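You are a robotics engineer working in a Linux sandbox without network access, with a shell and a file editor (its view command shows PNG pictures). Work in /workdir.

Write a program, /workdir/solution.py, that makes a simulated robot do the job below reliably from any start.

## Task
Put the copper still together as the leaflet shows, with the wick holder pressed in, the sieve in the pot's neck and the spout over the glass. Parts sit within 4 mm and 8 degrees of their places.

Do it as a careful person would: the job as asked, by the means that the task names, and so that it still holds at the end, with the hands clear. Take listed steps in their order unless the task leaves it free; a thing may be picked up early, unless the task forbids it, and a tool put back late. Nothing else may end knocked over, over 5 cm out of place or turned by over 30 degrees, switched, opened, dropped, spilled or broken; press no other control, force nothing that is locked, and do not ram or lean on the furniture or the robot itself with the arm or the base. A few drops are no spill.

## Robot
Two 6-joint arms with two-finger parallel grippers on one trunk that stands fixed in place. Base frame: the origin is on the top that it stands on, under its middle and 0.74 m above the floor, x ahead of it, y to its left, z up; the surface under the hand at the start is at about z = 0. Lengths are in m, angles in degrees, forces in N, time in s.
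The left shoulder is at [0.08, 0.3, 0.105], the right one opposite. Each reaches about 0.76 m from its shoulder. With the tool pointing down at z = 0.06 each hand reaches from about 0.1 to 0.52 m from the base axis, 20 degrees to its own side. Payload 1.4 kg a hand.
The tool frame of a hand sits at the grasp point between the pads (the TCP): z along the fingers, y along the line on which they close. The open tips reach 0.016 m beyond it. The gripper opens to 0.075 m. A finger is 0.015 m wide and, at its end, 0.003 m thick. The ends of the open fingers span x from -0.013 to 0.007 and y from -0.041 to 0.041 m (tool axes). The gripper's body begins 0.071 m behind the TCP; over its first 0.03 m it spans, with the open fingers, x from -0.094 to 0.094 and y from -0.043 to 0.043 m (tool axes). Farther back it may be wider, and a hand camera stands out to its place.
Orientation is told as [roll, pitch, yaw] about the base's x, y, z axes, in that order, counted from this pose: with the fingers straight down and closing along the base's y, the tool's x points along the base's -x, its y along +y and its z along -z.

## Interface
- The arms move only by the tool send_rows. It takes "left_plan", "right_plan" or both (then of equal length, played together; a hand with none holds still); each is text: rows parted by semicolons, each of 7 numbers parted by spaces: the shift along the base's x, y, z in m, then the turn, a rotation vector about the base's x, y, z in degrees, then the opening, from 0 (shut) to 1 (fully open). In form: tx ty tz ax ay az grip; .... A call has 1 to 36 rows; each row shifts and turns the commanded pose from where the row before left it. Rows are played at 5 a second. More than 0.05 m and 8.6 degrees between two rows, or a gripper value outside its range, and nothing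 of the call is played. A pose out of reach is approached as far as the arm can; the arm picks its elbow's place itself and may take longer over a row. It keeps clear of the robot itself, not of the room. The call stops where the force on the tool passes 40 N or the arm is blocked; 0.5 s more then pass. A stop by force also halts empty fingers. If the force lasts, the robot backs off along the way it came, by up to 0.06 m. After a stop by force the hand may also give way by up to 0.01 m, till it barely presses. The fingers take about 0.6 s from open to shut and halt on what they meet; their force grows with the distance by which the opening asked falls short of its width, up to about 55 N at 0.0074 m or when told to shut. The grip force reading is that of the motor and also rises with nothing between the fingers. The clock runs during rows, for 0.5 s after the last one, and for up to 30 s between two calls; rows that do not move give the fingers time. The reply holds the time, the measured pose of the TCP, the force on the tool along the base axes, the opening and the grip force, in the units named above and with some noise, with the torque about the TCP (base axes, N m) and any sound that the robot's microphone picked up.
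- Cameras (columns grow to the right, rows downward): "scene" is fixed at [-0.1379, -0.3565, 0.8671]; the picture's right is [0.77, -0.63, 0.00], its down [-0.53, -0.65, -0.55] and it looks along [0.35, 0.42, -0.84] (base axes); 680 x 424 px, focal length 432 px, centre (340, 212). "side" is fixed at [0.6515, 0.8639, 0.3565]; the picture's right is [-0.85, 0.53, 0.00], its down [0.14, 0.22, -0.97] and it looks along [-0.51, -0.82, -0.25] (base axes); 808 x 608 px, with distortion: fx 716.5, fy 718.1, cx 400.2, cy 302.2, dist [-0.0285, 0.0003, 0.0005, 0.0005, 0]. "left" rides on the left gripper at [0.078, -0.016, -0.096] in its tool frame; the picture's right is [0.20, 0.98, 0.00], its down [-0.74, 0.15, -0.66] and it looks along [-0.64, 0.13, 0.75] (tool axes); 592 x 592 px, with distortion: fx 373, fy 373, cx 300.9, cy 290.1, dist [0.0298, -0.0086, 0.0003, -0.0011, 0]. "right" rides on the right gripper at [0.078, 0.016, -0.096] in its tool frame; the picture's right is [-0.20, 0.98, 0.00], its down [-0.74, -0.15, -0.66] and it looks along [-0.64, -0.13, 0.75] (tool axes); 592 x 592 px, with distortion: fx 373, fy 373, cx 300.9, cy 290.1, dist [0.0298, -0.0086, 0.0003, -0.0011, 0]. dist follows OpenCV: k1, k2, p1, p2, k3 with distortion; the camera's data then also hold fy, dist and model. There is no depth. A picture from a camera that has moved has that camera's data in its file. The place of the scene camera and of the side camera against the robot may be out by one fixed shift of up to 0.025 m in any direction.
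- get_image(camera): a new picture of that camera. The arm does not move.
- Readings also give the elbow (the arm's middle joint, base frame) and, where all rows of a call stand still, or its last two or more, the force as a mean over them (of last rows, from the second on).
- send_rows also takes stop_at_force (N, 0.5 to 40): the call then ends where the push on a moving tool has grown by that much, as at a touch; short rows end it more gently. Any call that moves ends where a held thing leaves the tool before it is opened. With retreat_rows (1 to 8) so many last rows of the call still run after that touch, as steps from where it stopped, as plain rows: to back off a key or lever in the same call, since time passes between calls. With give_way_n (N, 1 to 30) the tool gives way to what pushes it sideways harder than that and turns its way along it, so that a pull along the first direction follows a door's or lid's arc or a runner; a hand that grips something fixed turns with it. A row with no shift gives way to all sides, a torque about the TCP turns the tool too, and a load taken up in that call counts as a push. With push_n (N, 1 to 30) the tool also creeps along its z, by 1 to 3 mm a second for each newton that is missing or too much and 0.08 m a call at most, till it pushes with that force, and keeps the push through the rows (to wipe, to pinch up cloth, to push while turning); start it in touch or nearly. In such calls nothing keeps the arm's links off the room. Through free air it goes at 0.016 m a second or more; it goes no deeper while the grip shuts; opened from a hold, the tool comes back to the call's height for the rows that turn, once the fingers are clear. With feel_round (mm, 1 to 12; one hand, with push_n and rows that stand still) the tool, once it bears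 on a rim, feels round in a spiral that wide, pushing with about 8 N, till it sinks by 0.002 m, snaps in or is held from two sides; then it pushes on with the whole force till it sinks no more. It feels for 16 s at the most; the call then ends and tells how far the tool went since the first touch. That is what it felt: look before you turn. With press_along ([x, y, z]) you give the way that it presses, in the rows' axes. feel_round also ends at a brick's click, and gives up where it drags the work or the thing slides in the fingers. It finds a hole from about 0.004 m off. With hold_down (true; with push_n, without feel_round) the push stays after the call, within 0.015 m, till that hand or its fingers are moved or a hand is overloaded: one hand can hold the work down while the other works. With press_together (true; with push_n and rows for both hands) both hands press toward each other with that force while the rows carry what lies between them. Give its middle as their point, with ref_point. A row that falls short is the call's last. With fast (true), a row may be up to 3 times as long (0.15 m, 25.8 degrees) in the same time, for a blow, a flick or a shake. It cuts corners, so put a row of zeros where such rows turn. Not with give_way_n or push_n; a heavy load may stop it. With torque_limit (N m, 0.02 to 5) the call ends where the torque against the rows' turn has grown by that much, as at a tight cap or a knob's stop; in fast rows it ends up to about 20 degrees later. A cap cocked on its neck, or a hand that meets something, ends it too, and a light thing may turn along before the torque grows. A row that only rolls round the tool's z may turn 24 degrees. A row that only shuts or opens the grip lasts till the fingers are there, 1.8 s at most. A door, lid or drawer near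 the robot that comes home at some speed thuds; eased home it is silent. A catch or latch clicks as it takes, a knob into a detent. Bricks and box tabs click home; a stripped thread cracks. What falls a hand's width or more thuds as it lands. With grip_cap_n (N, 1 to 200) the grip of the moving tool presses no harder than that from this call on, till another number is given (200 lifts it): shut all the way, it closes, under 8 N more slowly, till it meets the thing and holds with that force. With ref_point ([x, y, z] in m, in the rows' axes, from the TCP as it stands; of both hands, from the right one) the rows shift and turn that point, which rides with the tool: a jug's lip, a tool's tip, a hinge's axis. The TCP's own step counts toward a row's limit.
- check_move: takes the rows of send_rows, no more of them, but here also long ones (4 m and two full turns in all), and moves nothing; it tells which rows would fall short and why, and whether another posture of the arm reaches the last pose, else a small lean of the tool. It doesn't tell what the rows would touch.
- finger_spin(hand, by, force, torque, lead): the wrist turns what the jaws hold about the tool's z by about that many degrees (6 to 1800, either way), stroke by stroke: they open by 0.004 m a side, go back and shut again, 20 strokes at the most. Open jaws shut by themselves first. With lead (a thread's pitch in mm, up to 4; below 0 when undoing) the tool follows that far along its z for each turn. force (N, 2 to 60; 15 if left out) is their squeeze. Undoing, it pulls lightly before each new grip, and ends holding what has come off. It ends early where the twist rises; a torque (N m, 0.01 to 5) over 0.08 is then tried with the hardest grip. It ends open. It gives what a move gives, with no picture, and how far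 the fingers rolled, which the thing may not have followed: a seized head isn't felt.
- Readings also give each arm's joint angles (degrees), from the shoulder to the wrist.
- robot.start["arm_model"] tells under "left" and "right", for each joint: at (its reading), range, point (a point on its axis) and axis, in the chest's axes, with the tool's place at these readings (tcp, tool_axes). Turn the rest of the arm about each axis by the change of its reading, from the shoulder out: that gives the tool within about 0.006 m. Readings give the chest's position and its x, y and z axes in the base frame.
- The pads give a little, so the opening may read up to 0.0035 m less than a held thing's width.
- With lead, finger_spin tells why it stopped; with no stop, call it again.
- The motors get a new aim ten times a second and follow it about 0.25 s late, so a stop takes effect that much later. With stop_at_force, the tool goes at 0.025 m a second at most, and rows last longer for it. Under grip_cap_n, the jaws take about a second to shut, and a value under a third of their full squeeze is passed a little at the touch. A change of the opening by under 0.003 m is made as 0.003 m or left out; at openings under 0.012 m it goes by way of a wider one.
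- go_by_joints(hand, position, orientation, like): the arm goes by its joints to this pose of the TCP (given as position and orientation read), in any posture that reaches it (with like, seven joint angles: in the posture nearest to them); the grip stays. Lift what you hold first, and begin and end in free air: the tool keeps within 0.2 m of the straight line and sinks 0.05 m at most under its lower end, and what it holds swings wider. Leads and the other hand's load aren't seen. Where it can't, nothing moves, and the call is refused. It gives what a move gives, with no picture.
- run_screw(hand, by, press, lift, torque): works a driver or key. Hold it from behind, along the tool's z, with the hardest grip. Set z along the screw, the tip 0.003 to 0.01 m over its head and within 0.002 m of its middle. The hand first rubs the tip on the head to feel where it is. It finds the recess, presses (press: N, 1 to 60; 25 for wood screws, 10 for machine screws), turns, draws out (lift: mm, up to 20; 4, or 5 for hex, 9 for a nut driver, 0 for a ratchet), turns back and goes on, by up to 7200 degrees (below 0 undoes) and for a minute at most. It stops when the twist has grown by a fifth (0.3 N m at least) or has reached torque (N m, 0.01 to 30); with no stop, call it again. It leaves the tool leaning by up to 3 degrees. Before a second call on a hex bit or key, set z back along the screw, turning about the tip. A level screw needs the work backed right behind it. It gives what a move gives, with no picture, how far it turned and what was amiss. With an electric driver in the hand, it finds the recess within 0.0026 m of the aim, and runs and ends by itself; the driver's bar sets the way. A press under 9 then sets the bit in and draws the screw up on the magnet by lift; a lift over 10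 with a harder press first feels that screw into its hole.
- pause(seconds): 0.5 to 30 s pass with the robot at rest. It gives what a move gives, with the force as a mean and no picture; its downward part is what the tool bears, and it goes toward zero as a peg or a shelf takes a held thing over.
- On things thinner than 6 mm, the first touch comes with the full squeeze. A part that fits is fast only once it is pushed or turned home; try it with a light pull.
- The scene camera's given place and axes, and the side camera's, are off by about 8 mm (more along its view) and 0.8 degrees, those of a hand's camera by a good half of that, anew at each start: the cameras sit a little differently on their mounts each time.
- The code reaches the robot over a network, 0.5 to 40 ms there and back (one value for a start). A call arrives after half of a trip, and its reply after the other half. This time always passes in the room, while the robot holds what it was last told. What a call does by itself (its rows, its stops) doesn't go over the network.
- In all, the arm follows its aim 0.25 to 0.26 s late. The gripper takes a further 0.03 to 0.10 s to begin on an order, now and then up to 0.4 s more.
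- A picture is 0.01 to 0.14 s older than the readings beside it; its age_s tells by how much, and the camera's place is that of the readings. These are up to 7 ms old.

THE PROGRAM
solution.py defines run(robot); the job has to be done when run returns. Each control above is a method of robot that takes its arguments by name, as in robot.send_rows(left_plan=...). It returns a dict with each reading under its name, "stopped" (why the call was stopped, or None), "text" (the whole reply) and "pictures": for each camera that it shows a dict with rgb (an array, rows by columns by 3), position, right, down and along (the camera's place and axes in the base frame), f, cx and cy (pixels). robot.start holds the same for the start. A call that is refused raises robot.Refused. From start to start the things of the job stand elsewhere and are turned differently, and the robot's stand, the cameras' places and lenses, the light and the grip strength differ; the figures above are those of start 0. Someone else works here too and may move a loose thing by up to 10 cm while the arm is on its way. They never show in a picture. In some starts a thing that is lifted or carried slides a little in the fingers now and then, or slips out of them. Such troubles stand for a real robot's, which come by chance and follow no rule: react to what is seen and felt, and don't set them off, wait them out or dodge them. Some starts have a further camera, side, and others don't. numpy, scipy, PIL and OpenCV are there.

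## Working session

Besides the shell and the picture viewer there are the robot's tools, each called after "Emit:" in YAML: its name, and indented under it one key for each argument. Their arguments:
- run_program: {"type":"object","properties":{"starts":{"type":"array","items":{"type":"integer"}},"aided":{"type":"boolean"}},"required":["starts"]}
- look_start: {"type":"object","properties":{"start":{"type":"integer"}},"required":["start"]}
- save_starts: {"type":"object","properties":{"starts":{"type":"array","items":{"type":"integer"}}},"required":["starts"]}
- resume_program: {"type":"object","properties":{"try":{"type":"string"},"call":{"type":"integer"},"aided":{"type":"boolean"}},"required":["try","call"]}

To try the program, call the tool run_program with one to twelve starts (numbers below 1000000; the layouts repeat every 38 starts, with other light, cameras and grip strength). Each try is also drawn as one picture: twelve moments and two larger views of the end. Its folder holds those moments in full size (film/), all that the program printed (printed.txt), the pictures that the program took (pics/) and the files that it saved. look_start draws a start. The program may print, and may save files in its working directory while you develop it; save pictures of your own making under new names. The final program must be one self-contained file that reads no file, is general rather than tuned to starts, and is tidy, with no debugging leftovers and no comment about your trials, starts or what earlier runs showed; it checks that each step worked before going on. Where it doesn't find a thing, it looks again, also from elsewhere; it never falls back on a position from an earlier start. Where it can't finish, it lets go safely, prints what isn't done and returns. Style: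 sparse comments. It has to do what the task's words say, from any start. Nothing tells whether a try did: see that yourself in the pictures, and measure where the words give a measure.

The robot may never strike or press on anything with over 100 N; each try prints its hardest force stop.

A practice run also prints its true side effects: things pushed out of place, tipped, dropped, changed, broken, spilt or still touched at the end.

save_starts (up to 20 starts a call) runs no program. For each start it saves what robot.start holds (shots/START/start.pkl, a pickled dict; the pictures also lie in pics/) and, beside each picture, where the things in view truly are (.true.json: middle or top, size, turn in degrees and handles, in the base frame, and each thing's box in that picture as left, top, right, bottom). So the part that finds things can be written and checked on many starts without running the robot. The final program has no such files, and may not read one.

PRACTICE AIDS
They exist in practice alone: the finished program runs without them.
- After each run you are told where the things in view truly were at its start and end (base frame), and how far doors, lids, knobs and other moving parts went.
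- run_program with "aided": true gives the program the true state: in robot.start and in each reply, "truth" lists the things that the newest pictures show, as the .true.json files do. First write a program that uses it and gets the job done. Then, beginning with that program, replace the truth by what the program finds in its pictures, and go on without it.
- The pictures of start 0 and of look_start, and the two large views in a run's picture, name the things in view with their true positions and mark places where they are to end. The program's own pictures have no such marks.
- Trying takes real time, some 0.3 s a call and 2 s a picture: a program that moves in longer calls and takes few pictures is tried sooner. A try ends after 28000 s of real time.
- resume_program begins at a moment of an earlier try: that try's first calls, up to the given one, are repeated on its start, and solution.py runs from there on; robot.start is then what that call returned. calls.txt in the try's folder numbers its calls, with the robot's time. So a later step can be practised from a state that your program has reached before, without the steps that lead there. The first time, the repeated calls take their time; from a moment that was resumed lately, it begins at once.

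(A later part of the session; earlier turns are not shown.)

```bash
cd /workdir; cat /tmp/all.txt | awk '{ $1=$1; print }' | sed 's/, /,/g' | python3 -c "
import sys
cur=None
for l in sys.stdin:
    l=l.strip()
    if l.startswith('=='): print('\n'+l); continue
    p=l.split()
    print(p[0],p[1],'y'+p[3],'t'+p[4],end=' | ')
" | cut -c1-2000; cat /tmp/all.txt | python3 -c "
import sys,re,collections
cur=None;d=collections.defaultdict(collections.Counter)
for l in sys.stdin:
    if l.startswith('=='): cur=l.strip(); continue
    d[cur][re.findall(r'\[.*?\]',l)[1]]+=1
for k,v in d.items(): print(k,dict(v))"
```

```text
== spirit burner 38
0 [0.197,0.389,0.015] y69.0 t0 | 1 [0.286,0.485,0.015] y22.0 t0 | 2 [0.036,0.163,0.015] y-22.0 t0 | 3 [0.194,-0.119,0.015] y178.0 t0 | 4 [0.387,0.52,0.015] y-26.0 t0 | 5 [0.425,0.258,0.015] y-158.0 t0 | 6 [0.2,-0.125,0.015] y23.0 t0 | 7 [0.226,0.303,0.015] y140.0 t0 | 8 [0.155,-0.047,0.015] y35.0 t0 | 9 [0.169,0.081,0.015] y-36.0 t0 | 10 [0.203,0.22,0.015] y8.0 t0 | 11 [0.455,-0.206,0.015] y30.0 t0 | 12 [0.197,-0.01,0.015] y-177.0 t0 | 13 [0.492,0.457,0.015] y-169.0 t0 | 14 [0.203,0.114,0.015] y50.0 t0 | 15 [0.111,0.11,0.015] y110.0 t0 | 16 [0.474,0.317,0.015] y-19.0 t0 | 17 [0.216,0.063,0.015] y59.0 t0 | 18 [0.337,0.293,0.015] y80.0 t0 | 19 [0.459,0.435,0.015] y75.0 t0 | 20 [0.19,0.015,0.015] y-37.0 t0 | 21 [0.302,0.368,0.015] y-149.0 t0 | 22 [0.381,0.727,0.015] y-7.0 t0 | 23 [0.472,0.042,0.015] y-144.0 t0 | 24 [0.135,-0.053,0.015] y-105.0 t0 | 25 [0.453,-0.069,0.015] y88.0 t0 | 26 [0.439,0.206,0.015] y23.0 t0 | 27 [0.144,0.077,0.015] y101.0 t0 | 28 [0.494,0.139,0.015] y70.0 t0 | 29 [0.412,0.306,0.015] y7.0 t0 | 30 [0.248,0.225,0.015] y41.0 t0 | 31 [0.187,0.042,0.015] y-100.0 t0 | 32 [0.262,0.168,0.015] y89.0 t0 | 33 [0.164,0.249,0.015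] y-106.0 t0 | 34 [0.217,0.044,0.015] y64.0 t0 | 35 [0.177,0.02,0.015] y35.0 t0 | 36 [0.401,0.105,0.015] y5.0 t0 | 37 [0.466,0.035,0.015] y-49.0 t0 | 
== iron trivet 38
0 [0.295,0.432,0.034] y-178.0 t0 | 1 [0.512,0.549,0.034] y121.0 t0 | 2 [0.2,0.369,0.034] y5.0 t0 | 3 [0.165,0.083,0.034] y-138.0 t0 | 4 [0.152,0.153,0.034] y119.0 t0 | 5 [0.19,0.322,0.034] y109.0 t0 | 6 [0.307,0.198,0.034] y-80.0 t0 | 7 [0.237,0.425,0.034] y-79.0 t0 | 8 [0.436,0.194,0.034] y-104.0 t0 | 9 [0.171,0.202,0.034] y-78.0 t0 | 10 [0.117,0.438,0.034] y-135.0 t0 | 11 [0.126,-0.097,0.034] y109.0 t0 | 12 [0.467,0.034,0.034] y169.0 t0 | 13 [0.183,0.71,0.034] y-61.0 t0 | 14 [0.475,0.086,0.034] y79.0 t0 | 15 [0.288,0.248,0.034] y122.0 t0 | 16 [0.463,-0.004,0.034] y-126.0 t0 | 17 [0.457,0.037,0.034] y9.0 t0 | 18 [0.178,0.442,0.034] y-99.0 t0 | 19 [0.429,0.596,0.034] y-24.0 t0 | 20 [0.275,0.434,0.034] y-170.0 t0 | 21 [0.143,0.562,0.034] y-89.0 t0 | 22 [0.324,0.54,0.034] y-91.0 t0 | 23 [0.189,0.417,0.034] y-90.0 t0 | 24 [0.136,0.053,0.034] y96.0 t0 | 25 [0.172,0.162,0.034] y17.0 t0 | 26 [0.143,0.045,0.034] y-96.0 t0 | 27 [0.199,0.381,0.034] y132.0 t0 | 28 [0.289,0.287,0.034] y75.0 t0 | 29 [0.169,0.174,0.034] y-115.0 t0 | 30 [0.206,0.066,0.034] y163.0 t0 | 31 [0.191,0.264,0.034] y19.0 t0 | 32 [0.201,0.036,0.034] y109.0 t0 | 33 [0.382,0.184,0.034] y-123.0 t0 | 34 [0.151,0.16,0.034] y-20.0 t0 | 35 [0.145,0.143,0.034] y151.0 t0 | 36 [0.194,0.314,0.034] y-166.0 t0 | 37 [0.145,0.154,0.034] y-11.0 t0 | 
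== copper pot 38
0 [0.442,0.19,0.045] y-54.0 t0 | 1 [0.512,0.359,0.045] y-76.0 t0 | 2 [-0.098,0.369,0.045] y45.0 t0 | 3 [0.349,0.395,0.045] y-158.0 t0 | 4 [0.496,0.36,0.045] y-85.0 t0 | 5 [0.474,0.095,0.045] y-10.0 t0 | 6 [0.317,0.435,0.045] y-53.0 t0 | 7 [0.463,0.538,0.045] y65.0 t0 | 8 [0.515,0.334,0.045] y156.0 t0 | 9 [0.536,0.271,0.045] y-162.0 t0 | 10 [0.462,0.258,0.045] y1.0 t0 | 11 [0.501,0.18,0.045] y38.0 t0 | 12 [0.5,0.312,0.045] y146.0 t0 | 13 [0.123,0.518,0.045] y25.0 t0 | 14 [0.481,0.325,0.045] y-55.0 t0 | 15 [0.569,0.196,0.045] y-20.0 t0 | 16 [0.195,0.291,0.045] y175.0 t0 | 17 [0.109,0.081,0.045] y92.0 t0 | 18 [0.447,0.163,0.045] y-148.0 t0 | 19 [0.58,0.501,0.045] y177.0 t0 | 20 [0.443,0.285,0.045] y-35.0 t0 | 21 [0.485,0.478,0.045] y97.0 t0 | 22 [0.482,0.546,0.045] y180.0 t0 | 23 [0.472,0.381,0.045] y-64.0 t0 | 24 [0.61,0.167,0.045] y164.0 t0 | 25 [0.422,0.199,0.045] y-117.0 t0 | 26 [0.474,0.314,0.045] y-167.0 t0 | 27 [0.44,0.421,0.045] y104.0 t0 | 28 [0.576,0.264,0.045] y-83.0 t0 | 29 [0.482,0.19,0.045] y-172.0 t0 | 30 [0.559,0.399,0.045] y-1.0 t0 | 31 [0.517,0.29,0.045] y102.0 t0 | 32 [0.575,0.305,0.045] y-6.0 t0 | 33 [0.463,0.382,0.045] y-111.0 t0 | 34 [0.377,0.315,0.045] y99.0 t0 | 35 [0.453,0.057,0.045] y118.0 t0 | 36 [0.405,0.393,0.045] y-162.0 t0 | 37 [0.432,0.221,0.045] y-109.0 t0 | 
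== herb sieve 38
0 [0.469,0.328,0.019] y-72.0 t0 | 1 [0.477,0.07,0.019] y-160.0 t0 | 2 [0.309,0.504,0.019] y174.0 t0 | 3 [0.467,0.107,0.019] y-21.0 t0 | 4 [0.378,-0.036,0.019] y-138.0 t0 | 5 [0.438,-0.16,0.019] y45.0 t0 | 6 [0.433,0.295,0.019] y155.0 t0 | 7 [0.477,0.103,0.019] y-69.0 t0 | 8 [0.314,0.223,0.019] y172.0 t0 | 9 [0.317,0.139,0.019] y-146.0 t0 | 10 [0.442,0.475,0.019] y33.0 t0 | 11 [0.14,0.223,0.019] y-72.0 t0 | 12 [0.225,0.22,0.019] y134.0 t0 | 13 [0.272,0.441,0.019] y-80.0 t0 | 14 [0.079,0.168,0.019] y131.0 t0 | 15 [0.21,0.012,0.019] y-124.0 t0 | 16 [0.519,0.241,0.019] y0.0 t0 | 17 [0.317,0.026,0.019] y-158.0 t0 | 18 [0.444,0.007,0.019] y-168.0 t0 | 19 [0.431,0.295,0.019] y-171.0 t0 | 20 [0.475,0.132,0.019] y-172.0 t0 | 21 [0.461,0.257,0.019] y43.0 t0 | 22 [0.1,0.594,0.019] y166.0 t0 | 23 [0.462,0.141,0.019] y-68.0 t0 | 24 [0.399,0.183,0.019] y-38.0 t0 | 25 [0.413,0.091,0.019] y115.0 t0 | 26 [0.29,0.225,0.019] y-131.0 t0 | 27 [0.49,0.117,0.019] y66.0 t0 | 28 [0.102,0.065,0.019] y-41.0 t0 | 29 [0.169,-0.003,0.019] y-139.0 t0 | 30 [0.335,0.338,0.019] y-1.0 t0 | 31 [0.415,0.167,0.019] y57.0 t0 | 32 [0.432,0.294,0.019] y130.0 t0 | 33 [0.508,-0.049,0.019] y8.0 t0 | 34 [0.195,-0.231,0.019] y-36.0 t0 | 35 [0.22,-0.204,0.019] y-118.0 t0 | 36 [0.057,0.149,0.019] y177.0 t0 | 37 [0.482,-0.171,0.019] y-82.0 t0 | 
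== copper column 37
0 [0.301,0.331,0.029] y-139.0 t0 | 1 [0.427,0.242,0.029] y-14.0 t0 | 2 [0.319,0.308,0.029] y-75.0 t0 | 3 [0.434,0.212,0.029] y99.0 t0 | 4 [0.406,0.129,0.029] y-151.0 t0 | 5 [0.322,0.158,0.029] y-168.0 t0 | 6 [0.213,0.062,0.029] y67.0 t0 | 7 [0.47,0.34,0.029] y-12.0 t0 | 8 [0.209,0.072,0.029] y-38.0 t0 | 9 [0.446,0.026,0.029] y170.0 t0 | 10 [0.427,0.557,0.029] y83.0 t0 | 11 [0.428,-0.104,0.029] y77.0 t0 | 12 [0.348,0.31,0.029] y78.0 t0 | 13 [0.479,0.351,0.029] y60.0 t0 | 14 [0.49,-0.146,0.029] y-67.0 t0 | 15 [0.332,0.131,0.029] y37.0 t0 | 16 [0.429,0.156,0.029] y-174.0 t0 | 17 [0.471,-0.144,0.029] y169.0 t0 | 18 [0.256,0.221,0.029] y-161.0 t0 | 19 [0.482,0.219,0.029] y-90.0 t0 | 20 [0.489,0.444,0.029] y37.0 t0 | 21 [0.296,0.467,0.029] y-82.0 t0 | 22 [0.468,0.117,0.029] y-29.0 t0 | 23 [0.227,0.214,0.029] y-50.0 t0 | 24 [0.192,-0.199,0.029] y-27.0 t0 | 25 [0.227,0.047,0.029] y-79.0 t0 | 26 [0.501,0.098,0.029] y-5.0 t0 | 28 [0.254,0.41,0.029] y-70.0 t0 | 29 [0.442,-0.221,0.029] y165.0 t0 | 30 [0.471,0.006,0.029] y12.0 t0 | 31 [0.403,0.324,0.029] y-102.0 t0 | 32 [0.45,0.031,0.029] y169.0 t0 | 33 [0.458,-0.111,0.029] y88.0 t0 | 34 [0.444,0.031,0.029] y113.0 t0 | 35 [0.306,-0.016,0.029] y-144.0 t0 | 36 [0.399,-0.068,0.029] y174.0 t0 | 37 [0.15,-0.013,0.029] y-121.0 t0 | 
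== copper onion dome 38
0 [0.185,0.478,0.037] y-72.0 t0 | 1 [0.075,0.16,0.037] y-127.0 t0 | 2 [0.116,0.647,0.037] y-81.0 t0 | 3 [0.316,0.255,0.037] y-171.0 t0 | 4 [0.338,0.281,0.037] y167.0 t0 | 5 [0.545,0.284,0.037] y8.0 t0 | 6 [0.453,0.155,0.037] y-34.0 t0 | 7 [0.335,0.567,0.037] y91.0 t0 | 8 [0.361,0.464,0.037] y-161.0 t0 | 9 [0.376,0.364,0.037] y91.0 t0 | 10 [0.35,0.643,0.037] y72.0 t0 | 11 [0.376,0.294,0.037] y95.0 t0 | 12 [0.477,0.162,0.037] y-30.0 t0 | 13 [0.474,0.674,0.037] y-4.0 t0 | 14 [0.22,0.356,0.037] y120.0 t0 | 15 [0.442,0.379,0.037] y118.0 t0 | 16 [0.33,0.189,0.037] y-114.0 t0 | 17 [0.238,0.326,0.037] y145.0 t0 | 18 [0.313,0.539,0.037] y108.0 t0 | 19 [0.207,0.388,0.037] y158.0 t0 | 20 [0.401,0.43,0.037] y-90.0 t0 | 21 [0.44,0.373,0.037] y-177.0 t0 | 22 [0.337,0.646,0.037] y166.0 t0 | 23 [0.347,0.426,0.037] y-109.0 t0 | 24 [0.232,0.274,0.037] y12.0 t0 | 25 [0.265,0.396,0.037] y95.0 t0 | 26 [0.291,0.349,0.037] y-16.0 t0 | 27 [0.297,0.25,0.037] y169.0 t0 | 28 [0.39,0.151,0.037] y47.0 t0 | 29 [0.351,0.113,0.037] y13.0 t0 | 30 [0.509,0.526,0.037] y-107.0 t0 | 31 [0.39,0.473,0.037] y52.0 t0 | 32 [0.435,0.15,0.037] y22.0 t0 | 33 [0.184,0.125,0.037] y-29.0 t0 | 34 [0.359,0.067,0.037] y173.0 t0 | 35 [0.133,-0.116,0.037] y-66.0 t0 | 36 [0.143,0.451,0.037] y-50.0 t0 | 37 [0.264,0.317,0.037] y-75.0 t0 | 
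== small glass 38
0 [0.142,-0.232,0.02] y-20.0 t0 | 1 [0.389,-0.361,0.02] y20.0 t0 | 2 [0.302,0.168,0.02] y-10.0 t0 | 3 [0.478,0.004,0.02] y172.0 t0 | 4 [0.422,-0.146,0.02] y176.0 t0 | 5 [0.204,-0.077,0.02] y-161.0 t0 | 6 [0.43,-0.167,0.02] y50.0 t0 | 7 [0.317,-0.298,0.02] y-105.0 t0 | 8 [0.11,-0.453,0.02] y3.0 t0 | 9 [0.376,-0.511,0.02] y65.0 t0 | 10 [0.185,0.02,0.02] y101.0 t0 | 11 [0.475,0.028,0.02] y90.0 t0 | 12 [0.148,-0.24,0.02] y-111.0 t0 | 13 [0.489,0.143,0.02] y83.0 t0 | 14 [0.215,-0.15,0.02] y65.0 t0 | 15 [0.382,-0.32,0.02] y108.0 t0 | 16 [0.142,-0.397,0.02] y107.0 t0 | 17 [0.155,-0.238,0.02] y145.0 t0 | 18 [0.218,0.072,0.02] y58.0 t0 | 19 [0.389,-0.098,0.02] y-159.0 t0 | 20 [0.21,0.106,0.02] y-104.0 t0 | 21 [0.077,-0.13,0.02] y119.0 t0 | 22 [0.479,0.286,0.02] y-69.0 t0 | 23 [0.354,-0.323,0.02] y126.0 t0 | 24 [0.392,-0.553,0.02] y-92.0 t0 | 25 [0.145,-0.142,0.02] y85.0 t0 | 26 [0.531,-0.305,0.02] y140.0 t0 | 27 [0.189,-0.01,0.02] y-66.0 t0 | 28 [0.34,-0.475,0.02] y-5.0 t0 | 29 [0.216,-0.475,0.02] y159.0 t0 | 30 [0.092,-0.155,0.02] y89.0 t0 | 31 [0.467,-0.117,0.02] y55.0 t0 | 32 [0.308,-0.545,0.02] y154.0 t0 | 33 [0.482,0.019,0.02] y121.0 t0 | 34 [0.451,-0.183,0.02] y-54.0 t0 | 35 [0.46,-0.251,0.02] y-121.0 t0 | 36 [0.104,0.018,0.02] y121.0 t0 | 37 [0.329,-0.257,0.02] y-167.0 t0 | 
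== copper cooling pail 38
0 [0.366,-0.214,0.045] y-148.0 t0 | 1 [0.211,-0.063,0.045] y47.0 t0 | 2 [0.226,-0.218,0.045] y82.0 t0 | 3 [0.375,-0.345,0.045] y-26.0 t0 | 4 [0.252,-0.458,0.045] y-87.0 t0 | 5 [0.562,-0.397,0.045] y28.0 t0 | 6 [0.22,-0.502,0.045] y-53.0 t0 | 7 [0.333,-0.089,0.045] y-98.0 t0 | 8 [0.451,-0.041,0.045] y140.0 t0 | 9 [0.372,-0.383,0.045] y27.0 t0 | 10 [0.451,0.082,0.045] y5.0 t0 | 11 [0.345,-0.575,0.045] y-116.0 t0 | 12 [0.377,-0.443,0.045] y74.0 t0 | 13 [0.173,0.194,0.045] y-67.0 t0 | 14 [0.133,-0.508,0.045] y-91.0 t0 | 15 [0.457,-0.133,0.045] y-168.0 t0 | 16 [0.345,-0.426,0.045] y-63.0 t0 | 17 [0.194,-0.092,0.045] y85.0 t0 | 18 [0.065,-0.149,0.045] y-80.0 t0 | 19 [0.159,-0.126,0.045] y174.0 t0 | 20 [0.4,-0.312,0.045] y94.0 t0 | 21 [0.448,0.124,0.045] y-52.0 t0 | 22 [0.374,0.007,0.045] y2.0 t0 | 23 [0.183,-0.355,0.045] y-70.0 t0 | 24 [0.172,-0.423,0.045] y171.0 t0 | 25 [0.379,-0.443,0.045] y67.0 t0 | 26 [0.459,-0.035,0.045] y88.0 t0 | 27 [0.346,-0.244,0.045] y-115.0 t0 | 28 [0.341,-0.3,0.045] y-81.0 t0 | 29 [0.336,-0.432,0.045] y109.0 t0 | 30 [0.385,-0.192,0.045] y116.0 t0 | 31 [0.352,-0.389,0.045] y-49.0 t0 | 32 [0.487,-0.138,0.045] y94.0 t0 | 33 [0.376,-0.324,0.045] y78.0 t0 | 34 [0.578,-0.448,0.045] y-129.0 t0 | 35 [0.349,-0.559,0.045] y-58.0 t0 | 36 [0.151,-0.115,0.045] y-94.0 t0 | 37 [0.373,-0.453,0.045] y-30.0 t0 | 
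== copper coil 38
0 [0.176,0.186,0.024] y177.0 t90 | 1 [0.229,-0.283,0.025] y-87.0 t91 | 2 [0.188,0.018,0.025] y-97.0 t90 | 3 [0.279,-0.51,0.024] y2.0 t91 | 4 [0.348,-0.251,0.024] y138.0 t90 | 5 [0.358,-0.288,0.024] y-56.0 t90 | 6 [0.536,-0.422,0.024] y96.0 t90 | 7 [0.197,-0.142,0.024] y-123.0 t90 | 8 [0.337,-0.261,0.024] y-139.0 t90 | 9 [0.212,-0.091,0.024] y-12.0 t90 | 10 [0.326,-0.205,0.025] y126.0 t91 | 11 [0.354,-0.498,0.024] y-56.0 t90 | 12 [0.211,-0.467,0.024] y-95.0 t90 | 13 [0.588,-0.059,0.024] y-30.0 t90 | 14 [0.142,-0.023,0.024] y-51.0 t90 | 15 [0.114,-0.095,0.024] y-6.0 t90 | 16 [0.504,-0.294,0.024] y-129.0 t90 | 17 [0.358,-0.442,0.024] y77.0 t90 | 18 [0.203,-0.355,0.024] y-94.0 t90 | 19 [0.202,0.004,0.024] y-78.0 t90 | 20 [0.334,-0.298,0.024] y-9.0 t90 | 21 [0.437,-0.308,0.024] y106.0 t90 | 22 [0.21,0.052,0.024] y-84.0 t90 | 23 [0.467,-0.075,0.024] y93.0 t90 | 24 [0.442,-0.254,0.024] y174.0 t90 | 25 [0.198,-0.434,0.024] y-118.0 t90 | 26 [0.174,-0.014,0.024] y147.0 t90 | 27 [0.478,-0.008,0.024] y-156.0 t90 | 28 [0.181,-0.491,0.024] y158.0 t90 | 29 [0.208,-0.305,0.024] y-96.0 t90 | 30 [0.197,-0.119,0.024] y31.0 t90 | 31 [0.141,-0.463,0.024] y160.0 t90 | 32 [0.16,-0.154,0.024] y-63.0 t90 | 33 [0.104,-0.17,0.024] y60.0 t90 | 34 [0.439,-0.56,0.024] y-2.0 t90 | 35 [0.219,-0.488,0.024] y-176.0 t90 | 36 [0.315,-0.322,0.024] y106.0 t90 | 37 [0.226,-0.343,0.026] y-172.0 t90 | 
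== swan neck pipe 38
0 [0.47,-0.135,0.077] y-90.0 t0 | 1 [0.47,-0.235,0.077] y-90.0 t0 | 2 [0.32,-0.085,0.077] y-90.0 t0 | 3 [0.47,-0.335,0.077] y-90.0 t0 | 4 [0.42,-0.284,0.077] y-90.0 t0 | 5 [0.47,-0.335,0.077] y-90.0 t0 | 6 [0.47,-0.335,0.077] y-90.0 t0 | 7 [0.47,-0.135,0.077] y-90.0 t0 | 8 [0.47,-0.335,0.077] y-90.0 t0 | 9 [0.47,-0.385,0.077] y-90.0 t0 | 10 [0.47,-0.135,0.077] y-90.0 t0 | 11 [0.47,-0.435,0.077] y-90.0 t0 | 12 [0.47,-0.335,0.077] y-90.0 t0 | 13 [0.47,-0.035,0.077] y-90.0 t0 | 14 [0.47,-0.335,0.077] y-90.0 t0 | 15 [0.47,-0.385,0.077] y-90.0 t0 | 16 [0.47,-0.435,0.077] y-90.0 t0 | 17 [0.47,-0.435,0.077] y-90.0 t0 | 18 [0.47,-0.235,0.077] y-90.0 t0 | 19 [0.47,-0.135,0.077] y-90.0 t0 | 20 [0.47,-0.185,0.077] y-90.0 t0 | 21 [0.47,-0.135,0.077] y-90.0 t0 | 22 [0.47,-0.035,0.077] y-90.0 t0 | 23 [0.47,-0.235,0.077] y-90.0 t0 | 24 [0.47,-0.435,0.077] y-90.0 t0 | 25 [0.47,-0.435,0.077] y-90.0 t0 | 26 [0.47,-0.285,0.077] y-90.0 t0 | 27 [0.47,-0.235,0.077] y-90.0 t0 | 28 [0.47,-0.335,0.077] y-90.0 t0 | 29 [0.47,-0.435,0.077] y-90.0 t0 | 30 [0.47,-0.235,0.077] y-90.0 t0 | 31 [0.47,-0.335,0.077] y-90.0 t0 | 32 [0.47,-0.335,0.077] y-90.0 t0 | 33 [0.47,-0.335,0.077] y-90.0 t0 | 34 [0.47,-0.435,0.077] y-90.0 t0 | 35 [0.47,-0.535,0.077] y-90.0 t0 | 36 [0.42,-0.285,0.077] y-90.0 t0 | 37 [0.47,-0.335,0.077] y-90.0 t0 | 
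== round thermometer 38
0 [0.447,-0.002,0.016] y-55.0 t0 | 1 [0.319,-0.18,0.016] y-151.0 t0 | 2 [0.079,0.061,0.016] y120.0 t0 | 3 [0.589,-0.317,0.016] y22.0 t0 | 4 [0.121,-0.115,0.016] y-96.0 t0 | 5 [0.111,-0.106,0.016] y24.0 t0 | 6 [0.15,-0.247,0.016] y-43.0 t0 | 7 [0.462,0.004,0.016] y81.0 t180 | 8 [0.349,-0.556,0.016] y-171.0 t0 | 9 [0.055,-0.506,0.016] y-100.0 t0 | 10 [0.596,-0.105,0.016] y-174.0 t0 | 11 [0.154,-0.195,0.016] y-104.0 t0 | 12 [0.332,-0.222,0.015] y88.0 t90 | 13 [0.205,-0.215,0.016] y-174.0 t0 | 14 [0.538,-0.28,0.016] y66.0 t0 | 15 [0.168,-0.402,0.016] y-91.0 t0 | 16 [0.153,-0.236,0.016] y-172.0 t0 | 17 [0.372,-0.539,0.016] y56.0 t0 | 18 [0.512,-0.057,0.016] y159.0 t0 | 19 [0.226,-0.208,0.016] y-34.0 t0 | 20 [0.556,-0.156,0.016] y126.0 t0 | 21 [0.319,-0.094,0.016] y-153.0 t0 | 22 [0.558,-0.069,0.016] y85.0 t0 | 23 [0.514,-0.221,0.016] y-41.0 t0 | 24 [0.311,-0.51,0.01] y130.0 t57 | 25 [0.448,-0.169,0.016] y-166.0 t0 | 26 [0.23,-0.279,0.01] y-61.0 t57 | 27 [0.148,-0.141,0.016] y-116.0 t0 | 28 [0.478,-0.137,0.016] y89.0 t0 | 29 [0.482,-0.308,0.016] y-93.0 t0 | 30 [0.235,-0.031,0.016] y-67.0 t0 | 31 [0.411,-0.198,0.016] y107.0 t0 | 32 [0.337,-0.288,0.016] y-49.0 t0 | 33 [0.531,-0.323,0.016] y33.0 t0 | 34 [0.074,-0.457,0.016] y-100.0 t0 | 35 [0.367,-0.446,0.016] y27.0 t180 | 36 [0.27,-0.385,0.016] y37.0 t0 | 37 [0.213,-0.465,0.016] y-53.0 t0 | 
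== wick holder 38
0 [0.388,-0.062,0.011] y-98.0 t90 | 1 [0.492,-0.086,0.011] y11.0 t90 | 2 [0.371,-0.077,0.011] y-53.0 t90 | 3 [0.215,-0.252,0.011] y-2.0 t90 | 4 [0.369,-0.158,0.011] y119.0 t90 | 5 [0.224,-0.409,0.011] y-152.0 t90 | 6 [0.356,-0.395,0.011] y-171.0 t90 | 7 [0.517,-0.17,0.011] y-61.0 t90 | 8 [0.241,-0.089,0.011] y27.0 t90 | 9 [0.194,-0.206,0.011] y-167.0 t90 | 10 [0.412,0.005,0.011] y152.0 t90 | 11 [0.229,-0.301,0.011] y-54.0 t90 | 12 [0.179,-0.307,0.011] y140.0 t90 | 13 [0.369,-0.064,0.011] y-59.0 t90 | 14 [0.378,-0.437,0.011] y-102.0 t90 | 15 [0.449,-0.495,0.011] y36.0 t90 | 16 [0.201,-0.193,0.011] y-75.0 t90 | 17 [0.516,-0.422,0.011] y-106.0 t90 | 18 [0.309,-0.242,0.014] y-8.0 t48 | 19 [0.212,0.065,0.011] y-22.0 t90 | 20 [0.316,-0.338,0.011] y-44.0 t90 | 21 [0.497,-0.03,0.011] y-90.0 t90 | 22 [0.43,0.231,0.011] y99.0 t90 | 23 [0.412,0.079,0.011] y-74.0 t90 | 24 [0.495,-0.265,0.011] y47.0 t90 | 25 [0.429,-0.562,0.011] y-56.0 t90 | 26 [0.425,-0.183,0.011] y-170.0 t90 | 27 [0.361,-0.36,0.011] y-15.0 t90 | 28 [0.432,-0.275,0.011] y-94.0 t90 | 29 [0.391,-0.326,0.011] y30.0 t90 | 30 [0.438,0.11,0.011] y-167.0 t90 | 31 [0.315,-0.486,0.011] y88.0 t90 | 32 [0.29,-0.229,0.011] y-169.0 t90 | 33 [0.225,-0.512,0.011] y39.0 t90 | 34 [0.441,-0.249,0.011] y-92.0 t90 | 35 [0.503,-0.335,0.011] y-176.0 t90 | 36 [0.516,-0.25,0.011] y-22.0 t90 | 37 [0.423,-0.262,0.011] y107.0 t90 | 
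== leaflet 34
0 [0.634,0.145,0.133] y-91.0 t0 | 1 [0.634,0.045,0.133] y-91.0 t0 | 2 [0.499,0.2,0.133] y-90.0 t0 | 3 [0.649,-0.05,0.133] y-90.0 t0 | 4 [0.583,-0.009,0.133] y-93.0 t0 | 5 [0.648,-0.055,0.133] y-89.0 t0 | 6 [0.642,-0.029,0.133] y-91.0 t0 | 7 [0.634,0.179,0.133] y-87.0 t0 | 8 [0.633,-0.025,0.133] y-88.0 t0 | 9 [0.624,-0.192,0.133] y-84.0 t0 | 10 [0.634,0.147,0.133] y-91.0 t0 | 11 [0.641,-0.178,0.133] y-89.0 t0 | 12 [0.649,-0.05,0.133] y-90.0 t0 | 13 [0.649,0.25,0.133] y-90.0 t0 | 14 [0.651,-0.026,0.133] y-90.0 t0 | 15 [0.642,-0.148,0.133] y-91.0 t0 | 18 [0.649,0.05,0.133] y-90.0 t0 | 19 [0.649,0.15,0.133] y-90.0 t0 | 20 [0.633,0.105,0.133] y-93.0 t0 | 21 [0.626,0.161,0.133] y-88.0 t0 | 22 [0.649,0.25,0.133] y-90.0 t0 | 23 [0.649,0.05,0.133] y-90.0 t0 | 26 [0.649,0.0,0.133] y-90.0 t0 | 27 [0.649,0.05,0.133] y-90.0 t0 | 28 [0.649,-0.05,0.133] y-90.0 t0 | 29 [0.631,-0.17,0.133] y-91.0 t0 | 30 [0.648,0.025,0.133] y-90.0 t0 | 31 [0.624,-0.123,0.133] y-93.0 t0 | 32 [0.649,-0.05,0.133] y-90.0 t0 | 33 [0.649,-0.05,0.133] y-90.0 t0 | 34 [0.622,-0.067,0.133] y-91.0 t0 | 35 [0.649,-0.25,0.133] y-90.0 t0 | 36 [0.565,0.021,0.133] y-93.0 t0 | 37 [0.649,-0.05,0.133] y-90.0 t0 | 
== oak stave 1
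13 [0.285,-0.693,0.048] y-180.0 t0 | 
== spirit burner 38 {'[0.048, 0.048, 0.03]': 38}
== iron trivet 38 {'[0.095, 0.096, 0.068]': 38}
== copper pot 38 {'[0.097, 0.097, 0.09]': 38}
== herb sieve 38 {'[0.04, 0.04, 0.037]': 38}
== copper column 37 {'[0.047, 0.047, 0.057]': 37}
== copper onion dome 38 {'[0.06, 0.06, 0.074]': 38}
== small glass 38 {'[0.04, 0.04, 0.04]': 38}
== copper cooling pail 38 {'[0.1, 0.074, 0.09]': 38}
== copper coil 38 {'[0.056, 0.056, 0.122]': 38}
== swan neck pipe 38 {'[0.151, 0.021, 0.133]': 38}
== round thermometer 38 {'[0.03, 0.03, 0.031]': 38}
== wick holder 38 {'[0.022, 0.022, 0.028]': 38}
== leaflet 34 {'[0.42, 0.193, 0.265]': 34}
== oak stave 1 {'[0.014, 0.035, 0.095]': 1}
```

View /workdir/tmp/scenes0.jpg

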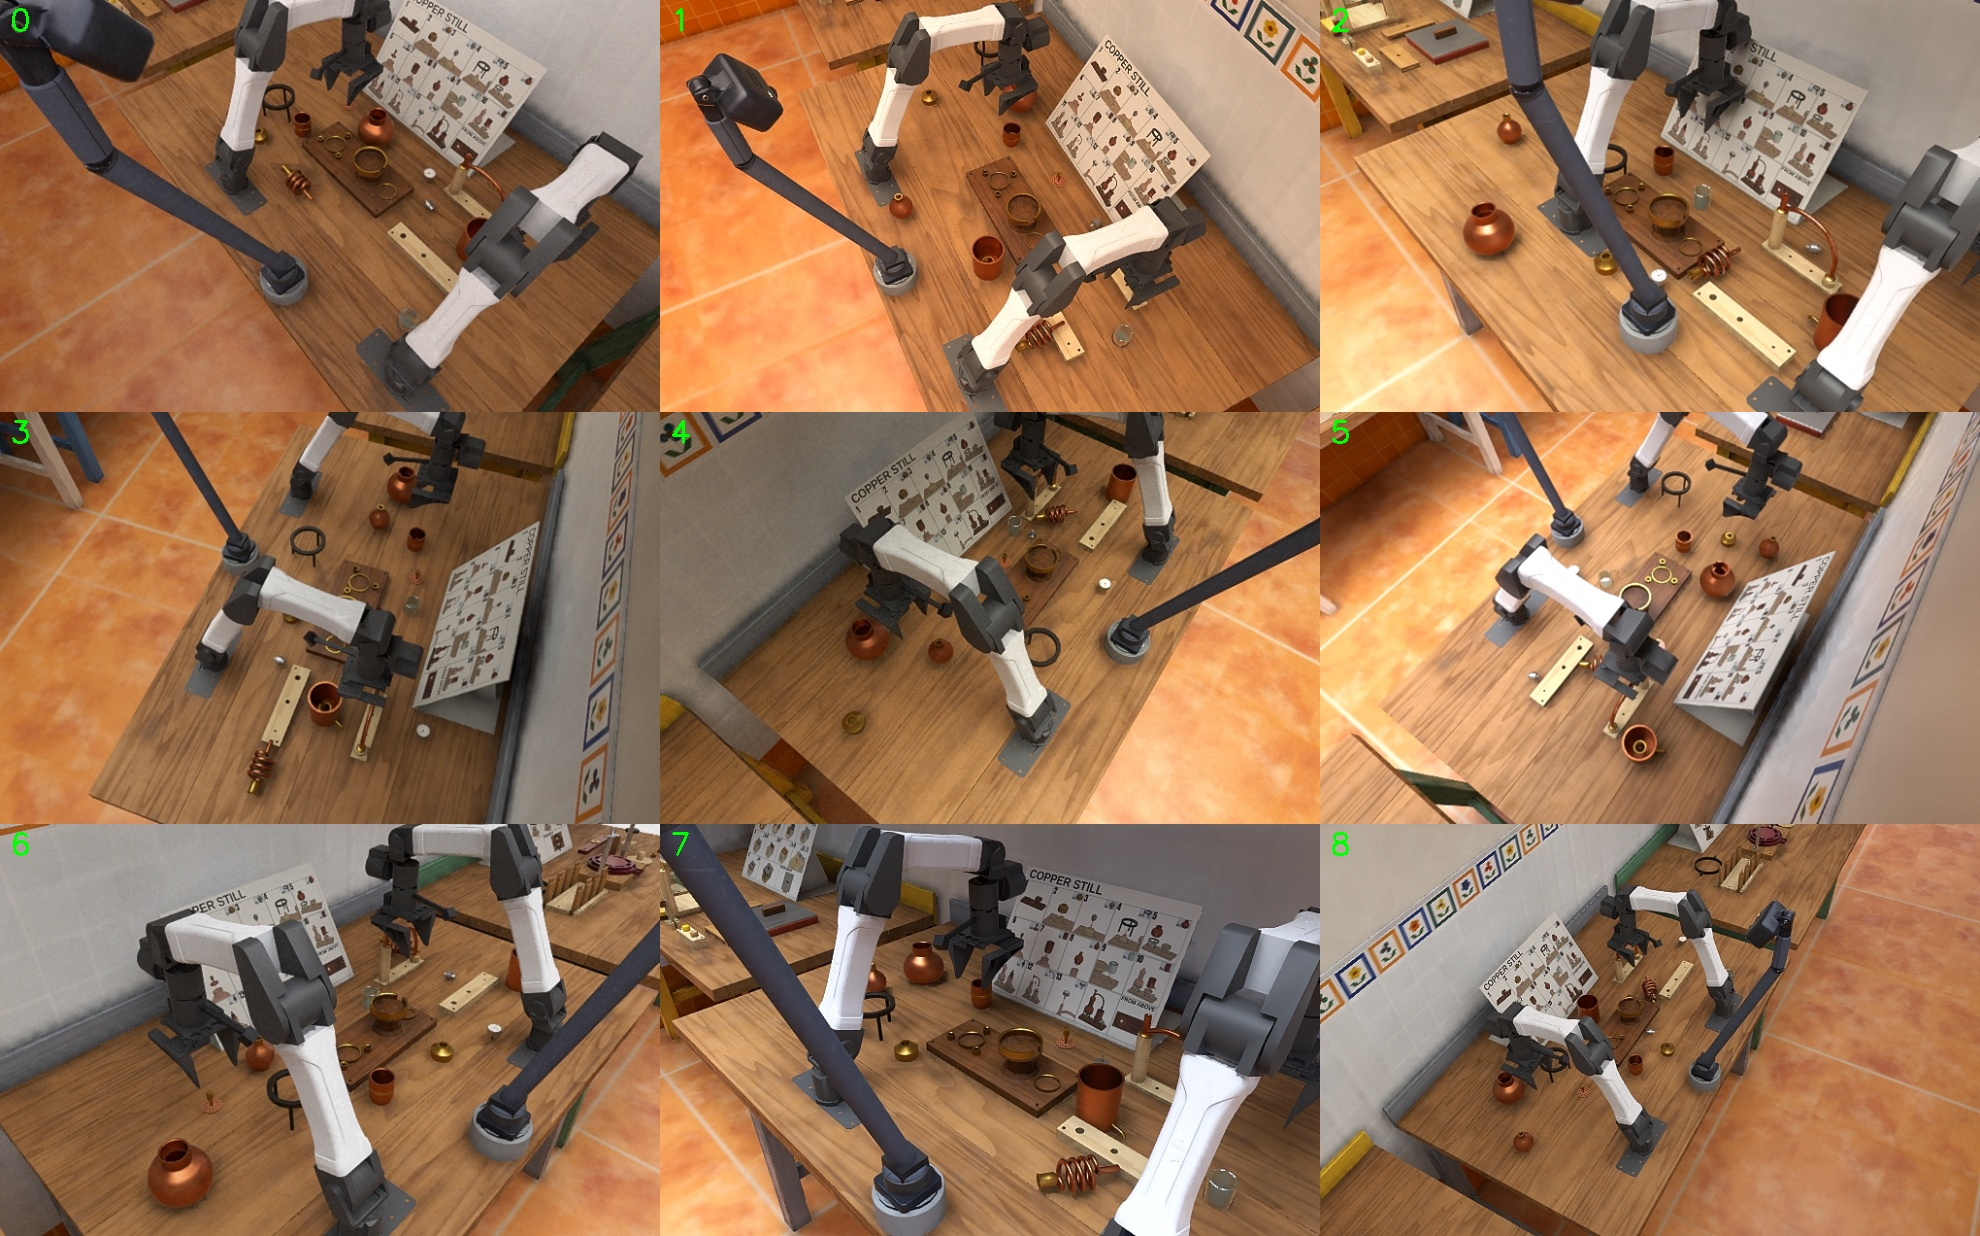

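```bash
cd /workdir; mkdir -p dev; cat > solution.py <<'EOF'
import numpy as np, pickle
from scipy.spatial.transform import Rotation as Rot
R0=np.diag([-1.,1,-1])
def rpy(o): return Rot.from_euler('xyz',o,degrees=True).as_matrix()@R0
def run(robot):
    last=robot.start
    cmd={h:(np.array(last[h+'_position']),rpy(last[h+'_orientation'])) for h in('left','right')}
    log=[]
    def go(h,p,o,g=1,n=None):
        p0,R=cmd[h]; R1=rpy(o); d=np.array(p)-p0; rv=Rot.from_matrix(R1@R.T).as_rotvec(degrees=True)
        n=n or int(max(2,np.ceil(np.linalg.norm(d)/.03),np.ceil(np.linalg.norm(rv)/8)))
        row=' '.join('%.5f'%v for v in [*(d/n),*(rv/n),g])
        r=robot.send_rows(**{h+'_plan':';'.join([row]*n+['0 0 0 0 0 0 %g'%g])})
        cmd[h]=(np.array(p,float),R1)
        print(h,p,o,'->',r[h+'_position'],r[h+'_orientation'],r[h+'_contact_force'],r['stopped'],r['t'],list(r['pictures']))
        return r
    r=go('left',[.38,.29,.25],[0,0,0]); print(r['text']); print([k for k in r])
    go('right',[.38,-.29,.25],[0,0,0])
    go('left',[.36,.15,.28],[0,-45,0]); r=robot.get_image(camera='left'); print(r['text'],list(r))
    print(r.get('truth'))
    for y in (.27,.15,.03):
        for x,z in ((.47,.28),(.45,.2)):
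            go('left',[x,y,z],[0,-40,0]); robot.get_image(camera='left')
    go('left',[.3,.15,.3],[0,0,0]); robot.get_image(camera='left')
    go('left',[.3,.15,.2],[0,0,0]); robot.get_image(camera='left')
    go('left',[.3,.1,.3],[0,-15,0]); robot.get_image(camera='left')
    robot.get_image(camera='scene')
    print(robot.check_move(left_plan='0.6 0 0 0 0 0 1'))
    print([a for a in dir(robot) if not a.startswith('_')])
EOF
```

```text
(no output)
```

Emit:
run_program:
  starts: [0]
  aided: true

```text
start 0: the program ran to its end; ended at 18 s after 24 calls; force stops 0; side effects: none; picture: runs/004_start0/film.png
truly, at the start (base frame, m): spirit burner middle [0.197, 0.389, 0.015], turned 69.0 degrees; iron trivet middle [0.295, 0.432, 0.034], turned -178.0 degrees; copper pot middle [0.442, 0.19, 0.045], turned -54.0 degrees; herb sieve middle [0.469, 0.328, 0.019], turned -72.0 degrees; copper column middle [0.301, 0.331, 0.029], turned -139.0 degrees; copper onion dome middle [0.185, 0.478, 0.037], turned -72.0 degrees; small glass middle [0.142, -0.232, 0.02], turned -20.0 degrees; copper cooling pail middle [0.366, -0.214, 0.045], turned -148.0 degrees; copper coil middle [0.176, 0.186, 0.024], turned 177.0 degrees; swan neck pipe middle [0.47, -0.135, 0.077], turned -90.0 degrees; round thermometer middle [0.447, -0.002, 0.016], turned -55.0 degrees; wick holder middle [0.388, -0.062, 0.011], turned -98.0 degrees; leaflet middle [0.634, 0.145, 0.133], turned -91.0 degrees
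truly, at the end (base frame, m): spirit burner middle [0.197, 0.389, 0.015], turned 69.0 degrees; iron trivet middle [0.295, 0.432, 0.034], turned -178.0 degrees; copper pot middle [0.442, 0.189, 0.045], turned -55.0 degrees; herb sieve middle [0.469, 0.328, 0.019], turned -72.0 degrees; copper column middle [0.301, 0.331, 0.029], turned -139.0 degrees; copper onion dome middle [0.185, 0.478, 0.037], turned -72.0 degrees; small glass middle [0.142, -0.232, 0.02], turned -20.0 degrees; copper cooling pail middle [0.366, -0.214, 0.045], turned -148.0 degrees; copper coil middle [0.176, 0.186, 0.024], turned 177.0 degrees; swan neck pipe middle [0.47, -0.135, 0.077], turned -90.0 degrees; round thermometer middle [0.447, -0.002, 0.016], turned -55.0 degrees; wick holder middle [0.388, -0.062, 0.011], turned -98.0 degrees; leaflet middle [0.634, 0.145, 0.133], turned -91.0 degrees
 []
left [0.3, 0.15, 0.2] [0, 0, 0] -> [0.3333, 0.1347, 0.0873] [0.2, -5.6, 0.3] [2.1, -1.6, 1.1] None 16.9 []
left [0.3, 0.1, 0.3] [0, -15, 0] -> [0.3345, 0.0844, 0.1823] [-0.4, -19.9, -0.2] [-0.1, 0.4, -1.4] None 18.4 []
{'stopped': None, 'text': 'left hand would fall short: row 1 (row 1: joint 4 at its end (1 is at the shoulder); short by 0.47 m and 0.0 degrees; no clear posture reaches the last pose from here)', 'left hand would fall short': 'row 1 (row 1: joint 4 at its end (1 is at the shoulder); short by 0.47 m and 0.0 degrees; no clear posture reaches the last pose from here)', 'truth': [{'name': 'spirit burner', 'centre': [0.197, 0.389, 0.015], 'size': [0.048, 0.048, 0.03], 'yaw': 69.0, 'tilt': 0, 'foot_top_z': [0.0, 0.03]}, {'name': 'iron trivet', 'centre': [0.295, 0.432, 0.034], 'size': [0.095, 0.096, 0.068], 'yaw': -178.0, 'tilt': 0, 'foot_top_z': [0.0, 0.068]}, {'name': 'copper pot',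 'centre': [0.442, 0.189, 0.045], 'size': [0.097, 0.097, 0.09], 'yaw': -55.0, 'tilt': 0, 'foot_top_z': [0.0, 0.09]}, {'name': 'herb sieve', 'centre': [0.469, 0.328, 0.019], 'size': [0.04, 0.04, 0.037], 'yaw': -72.0, 'tilt': 0, 'foot_top_z': [0.0, 0.037]}, {'name': 'copper column', 'centre': [0.301, 0.331, 0.029], 'size': [0.047, 0.047, 0.057], 'yaw': -139.0, 'tilt': 0, 'foot_top_z': [0.0, 0.057]}, {'name': 'copper onion dome', 'centre': [0.185, 0.478, 0.037], 'size': [0.06, 0.06, 0.074], 'yaw': -72.0, 'tilt': 0, 'foot_top_z': [0.0, 0.074]}, {'name': 'small glass', 'centre': [0.142, -0.232, 0.02], 'size': [0.04, 0.04, 0.04], 'yaw': -20.0, 'tilt': 0, 'foot_top_z': [0.0, 0.04]}, {'name': 'copper cooling pail', 'centre': [0.366, -0.214, 0.045], 'size': [0.1, 0.074, 0.09], 'yaw': -148.0, 'tilt': 0, 'foot_top_z': [0.0, 0.09]}, {'name': 'copper coil', 'centre': [0.176, 0.186, 0.024], 'size': [0.056, 0.056, 0.122], 'yaw': 177.0, 'tilt': 90, 'foot_top_z': [-0.012, 0.061]}, {'name': 'swan neck pipe', 'centre': [0.47, -0.135, 0.077], 'size': [0.151, 0.021, 0.133], 'yaw': -90.0, 'tilt': 0, 'foot_top_z': [0.01, 0.143]}, {'name': 'round thermometer', 'centre': [0.447, -0.002, 0.016], 'size': [0.03, 0.03, 0.031], 'yaw': -55.0, 'tilt': 0, 'foot_top_z': [0.0, 0.031]}, {'name': 'wick holder', 'centre': [0.388, -0.062, 0.011], 'size': [0.022, 0.022, 0.028], 'yaw': -98.0, 'tilt': 90, 'foot_top_z': [0.0, 0.022]}, {'name': 'leaflet', 'centre': [0.634, 0.145, 0.133], 'size': [0.42, 0.193, 0.265], 'yaw': -91.0, 'tilt': 0, 'foot_top_z': [0.0, 0.265]}], 'pictures': {}}
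['Refused', 'start']
```

```bash
cd /workdir; ls -R runs/004_start0 | head -70; cut -c1-400 runs/004_start0/printed.txt; cat runs/004_start0/calls.txt | cut -c1-200
```

```text
runs/004_start0:
calls.txt
film
film.png
pics
printed.txt
solution.py

runs/004_start0/film:
00_0s.png
01_0s.png
02_6s.png
03_6s.png
04_12s.png
05_12s.png
06_18s.png
07_18s.png
08_18s.png
09_18s.png
10_18s.png
11_18s.png

runs/004_start0/pics:
000_left.json
000_left.png
000_right.json
000_right.png
000_scene.json
000_scene.png
000_side.json
000_side.png
004_left.json
004_left.png
007_left.json
007_left.png
009_left.json
009_left.png
011_left.json
011_left.png
013_left.json
013_left.png
016_left.json
016_left.png
018_left.json
018_left.png
020_left.json
020_left.png
022_left.json
022_left.png
025_left.json
025_left.png
026_scene.json
026_scene.png
left [0.38, 0.29, 0.25] [0, 0, 0] -> [0.3918, 0.2933, 0.1494] [-0.7, 1.0, 0.0] [-2.9, 0.4, -2.0] None 1.1 []
t: 1.1
left_position: [0.3918, 0.2933, 0.1494]
left_orientation: [-0.7, 1.0, 0.0]
left_contact_force: [-2.9, 0.4, -2.0]
left_ft_torque: [0.0, -0.04, 0.0]
left_finger_gap: 0.075
left_grasp_force: 0.1
left_joint angles: [0.7, 25.0, 0.0, 68.5, 87.5, 89.3, 0.7]
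left_elbow: [0.192, 0.2979, 0.3441]
left hand out of reach, approached as far as the arm can: row 2 (row 2: joint 4 at its end (1 is at the shoulder); short by 0.015 m and 0.0 degrees)
right_position: [0.3984, -0.2947, 0.1208]
right_orientation: [0.7, 1.3, -0.1]
right_contact_force: [0.3, -0.4, 0.5]
right_ft_torque: [0.03, 0.02, -0.01]
right_finger_gap: 0.075
right_grasp_force: 0.1
right_joint angles: [0.5, 26.1, 0.0, 73.6, 81.6, 89.3, 0.6]
right_elbow: [0.1959, -0.299, 0.3421]
left joints allow a turn about the tool's z of: [120.0, -120.0]
chest position: [0.0, -0.0001, 0.1051]
chest axes: [[1.0, 0.0, 0.0], [0.0, 1.0, 0.0], [0.0, 0.0, 1.0]]
['stopped', 'text', 't', 'left_position', 'left_orientation', 'left_contact_force', 'left_ft_torque', 'left_finger_gap', 'left_grasp_force', 'left_joint angles', 'left_elbow', 'left hand out of reach, approached as far as the arm can', 'right_position', 'right_orientation', 'right_contact_force', 'right_ft_torque', 'right_finger_gap', 'right_grasp_force', 'right_joint angles', 'right_elbow', "left
right [0.38, -0.29, 0.25] [0, 0, 0] -> [0.3931, -0.2939, 0.143] [0.7, 1.7, 0.0] [0.6, -0.1, -1.0] None 2.0 []
left [0.36, 0.15, 0.28] [0, -45, 0] -> [0.3727, 0.1539, 0.1824] [-0.1, -44.0, -0.4] [0.3, 0.3, 1.4] None 3.9 []
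taken ['stopped', 'text', 'taken', 'truth', 'pictures']
[{'name': 'spirit burner', 'centre': [0.197, 0.389, 0.015], 'size': [0.048, 0.048, 0.03], 'yaw': 69.0, 'tilt': 0, 'foot_top_z': [0.0, 0.03]}, {'name': 'iron trivet', 'centre': [0.295, 0.432, 0.034], 'size': [0.095, 0.096, 0.068], 'yaw': -178.0, 'tilt': 0, 'foot_top_z': [0.0, 0.068]}, {'name': 'copper pot', 'centre': [0.442, 0.19, 0.045], 'size': [0.097, 0.097, 0.09], 'yaw': -54.0, 'tilt': 0, 'foot
left [0.47, 0.27, 0.28] [0, -40, 0] -> [0.4812, 0.2729, 0.1865] [-0.5, -40.5, 0.7] [-2.0, 1.1, -1.6] None 5.8 []
left [0.45, 0.27, 0.2] [0, -40, 0] -> [0.4615, 0.2732, 0.1019] [-0.4, -39.1, 0.5] [1.9, -0.6, 0.1] None 7.2 []
left [0.47, 0.15, 0.28] [0, -40, 0] -> [0.4793, 0.1549, 0.184] [-1.0, -40.2, 0.0] [-2.2, 1.1, -0.8] None 8.9 []
left [0.45, 0.15, 0.2] [0, -40, 0] -> [0.4655, 0.1541, 0.105] [-0.7, -40.1, 0.0] [2.3, -0.7, 0.5] None 10.3 []
left [0.47, 0.03, 0.28] [0, -40, 0] -> [0.4798, 0.0358, 0.1884] [-1.2, -40.1, 0.1] [-1.6, 2.3, -1.5] None 12.0 []
left [0.45, 0.03, 0.2] [0, -40, 0] -> [0.4623, 0.0349, 0.0996] [0.0, -38.9, -0.6] [1.3, -1.8, 0.7] None 13.4 []
left [0.3, 0.15, 0.3] [0, 0, 0] -> [0.3354, 0.133, 0.182] [0.3, -5.6, 0.0] [0.3, -0.7, -1.4] None 15.3 []
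left [0.3, 0.15, 0.2] [0, 0, 0] -> [0.3333, 0.1347, 0.0873] [0.2, -5.6, 0.3] [2.1, -1.6, 1.1] None 16.9 []
left [0.3, 0.1, 0.3] [0, -15, 0] -> [0.3345, 0.0844, 0.1823] [-0.4, -19.9, -0.2] [-0.1, 0.4, -1.4] None 18.4 []
{'stopped': None, 'text': 'left hand would fall short: row 1 (row 1: joint 4 at its end (1 is at the shoulder); short by 0.47 m and 0.0 degrees; no clear posture reaches the last pose from here)', 'left hand would fall short': 'row 1 (row 1: joint 4 at its end (1 is at the shoulder); short by 0.47 m and 0.0 degrees; no clear posture reaches the last pose from here)', 'truth': [{'name': 'spirit bur
['Refused', 'start']
1 1.1 s send_rows
2 2.0 s send_rows
3 3.9 s send_rows
4 3.9 s get_image
5 5.8 s send_rows
6 5.9 s get_image
7 7.2 s send_rows
8 7.2 s get_image
9 8.9 s send_rows
10 9.0 s get_image
11 10.3 s send_rows
12 10.3 s get_image
13 12.0 s send_rows
14 12.1 s get_image
15 13.4 s send_rows
16 13.4 s get_image
17 15.3 s send_rows
18 15.3 s get_image
19 16.9 s send_rows
20 16.9 s get_image
21 18.4 s send_rows
22 18.4 s get_image
23 18.5 s get_image
24 18.5 s check_move
```

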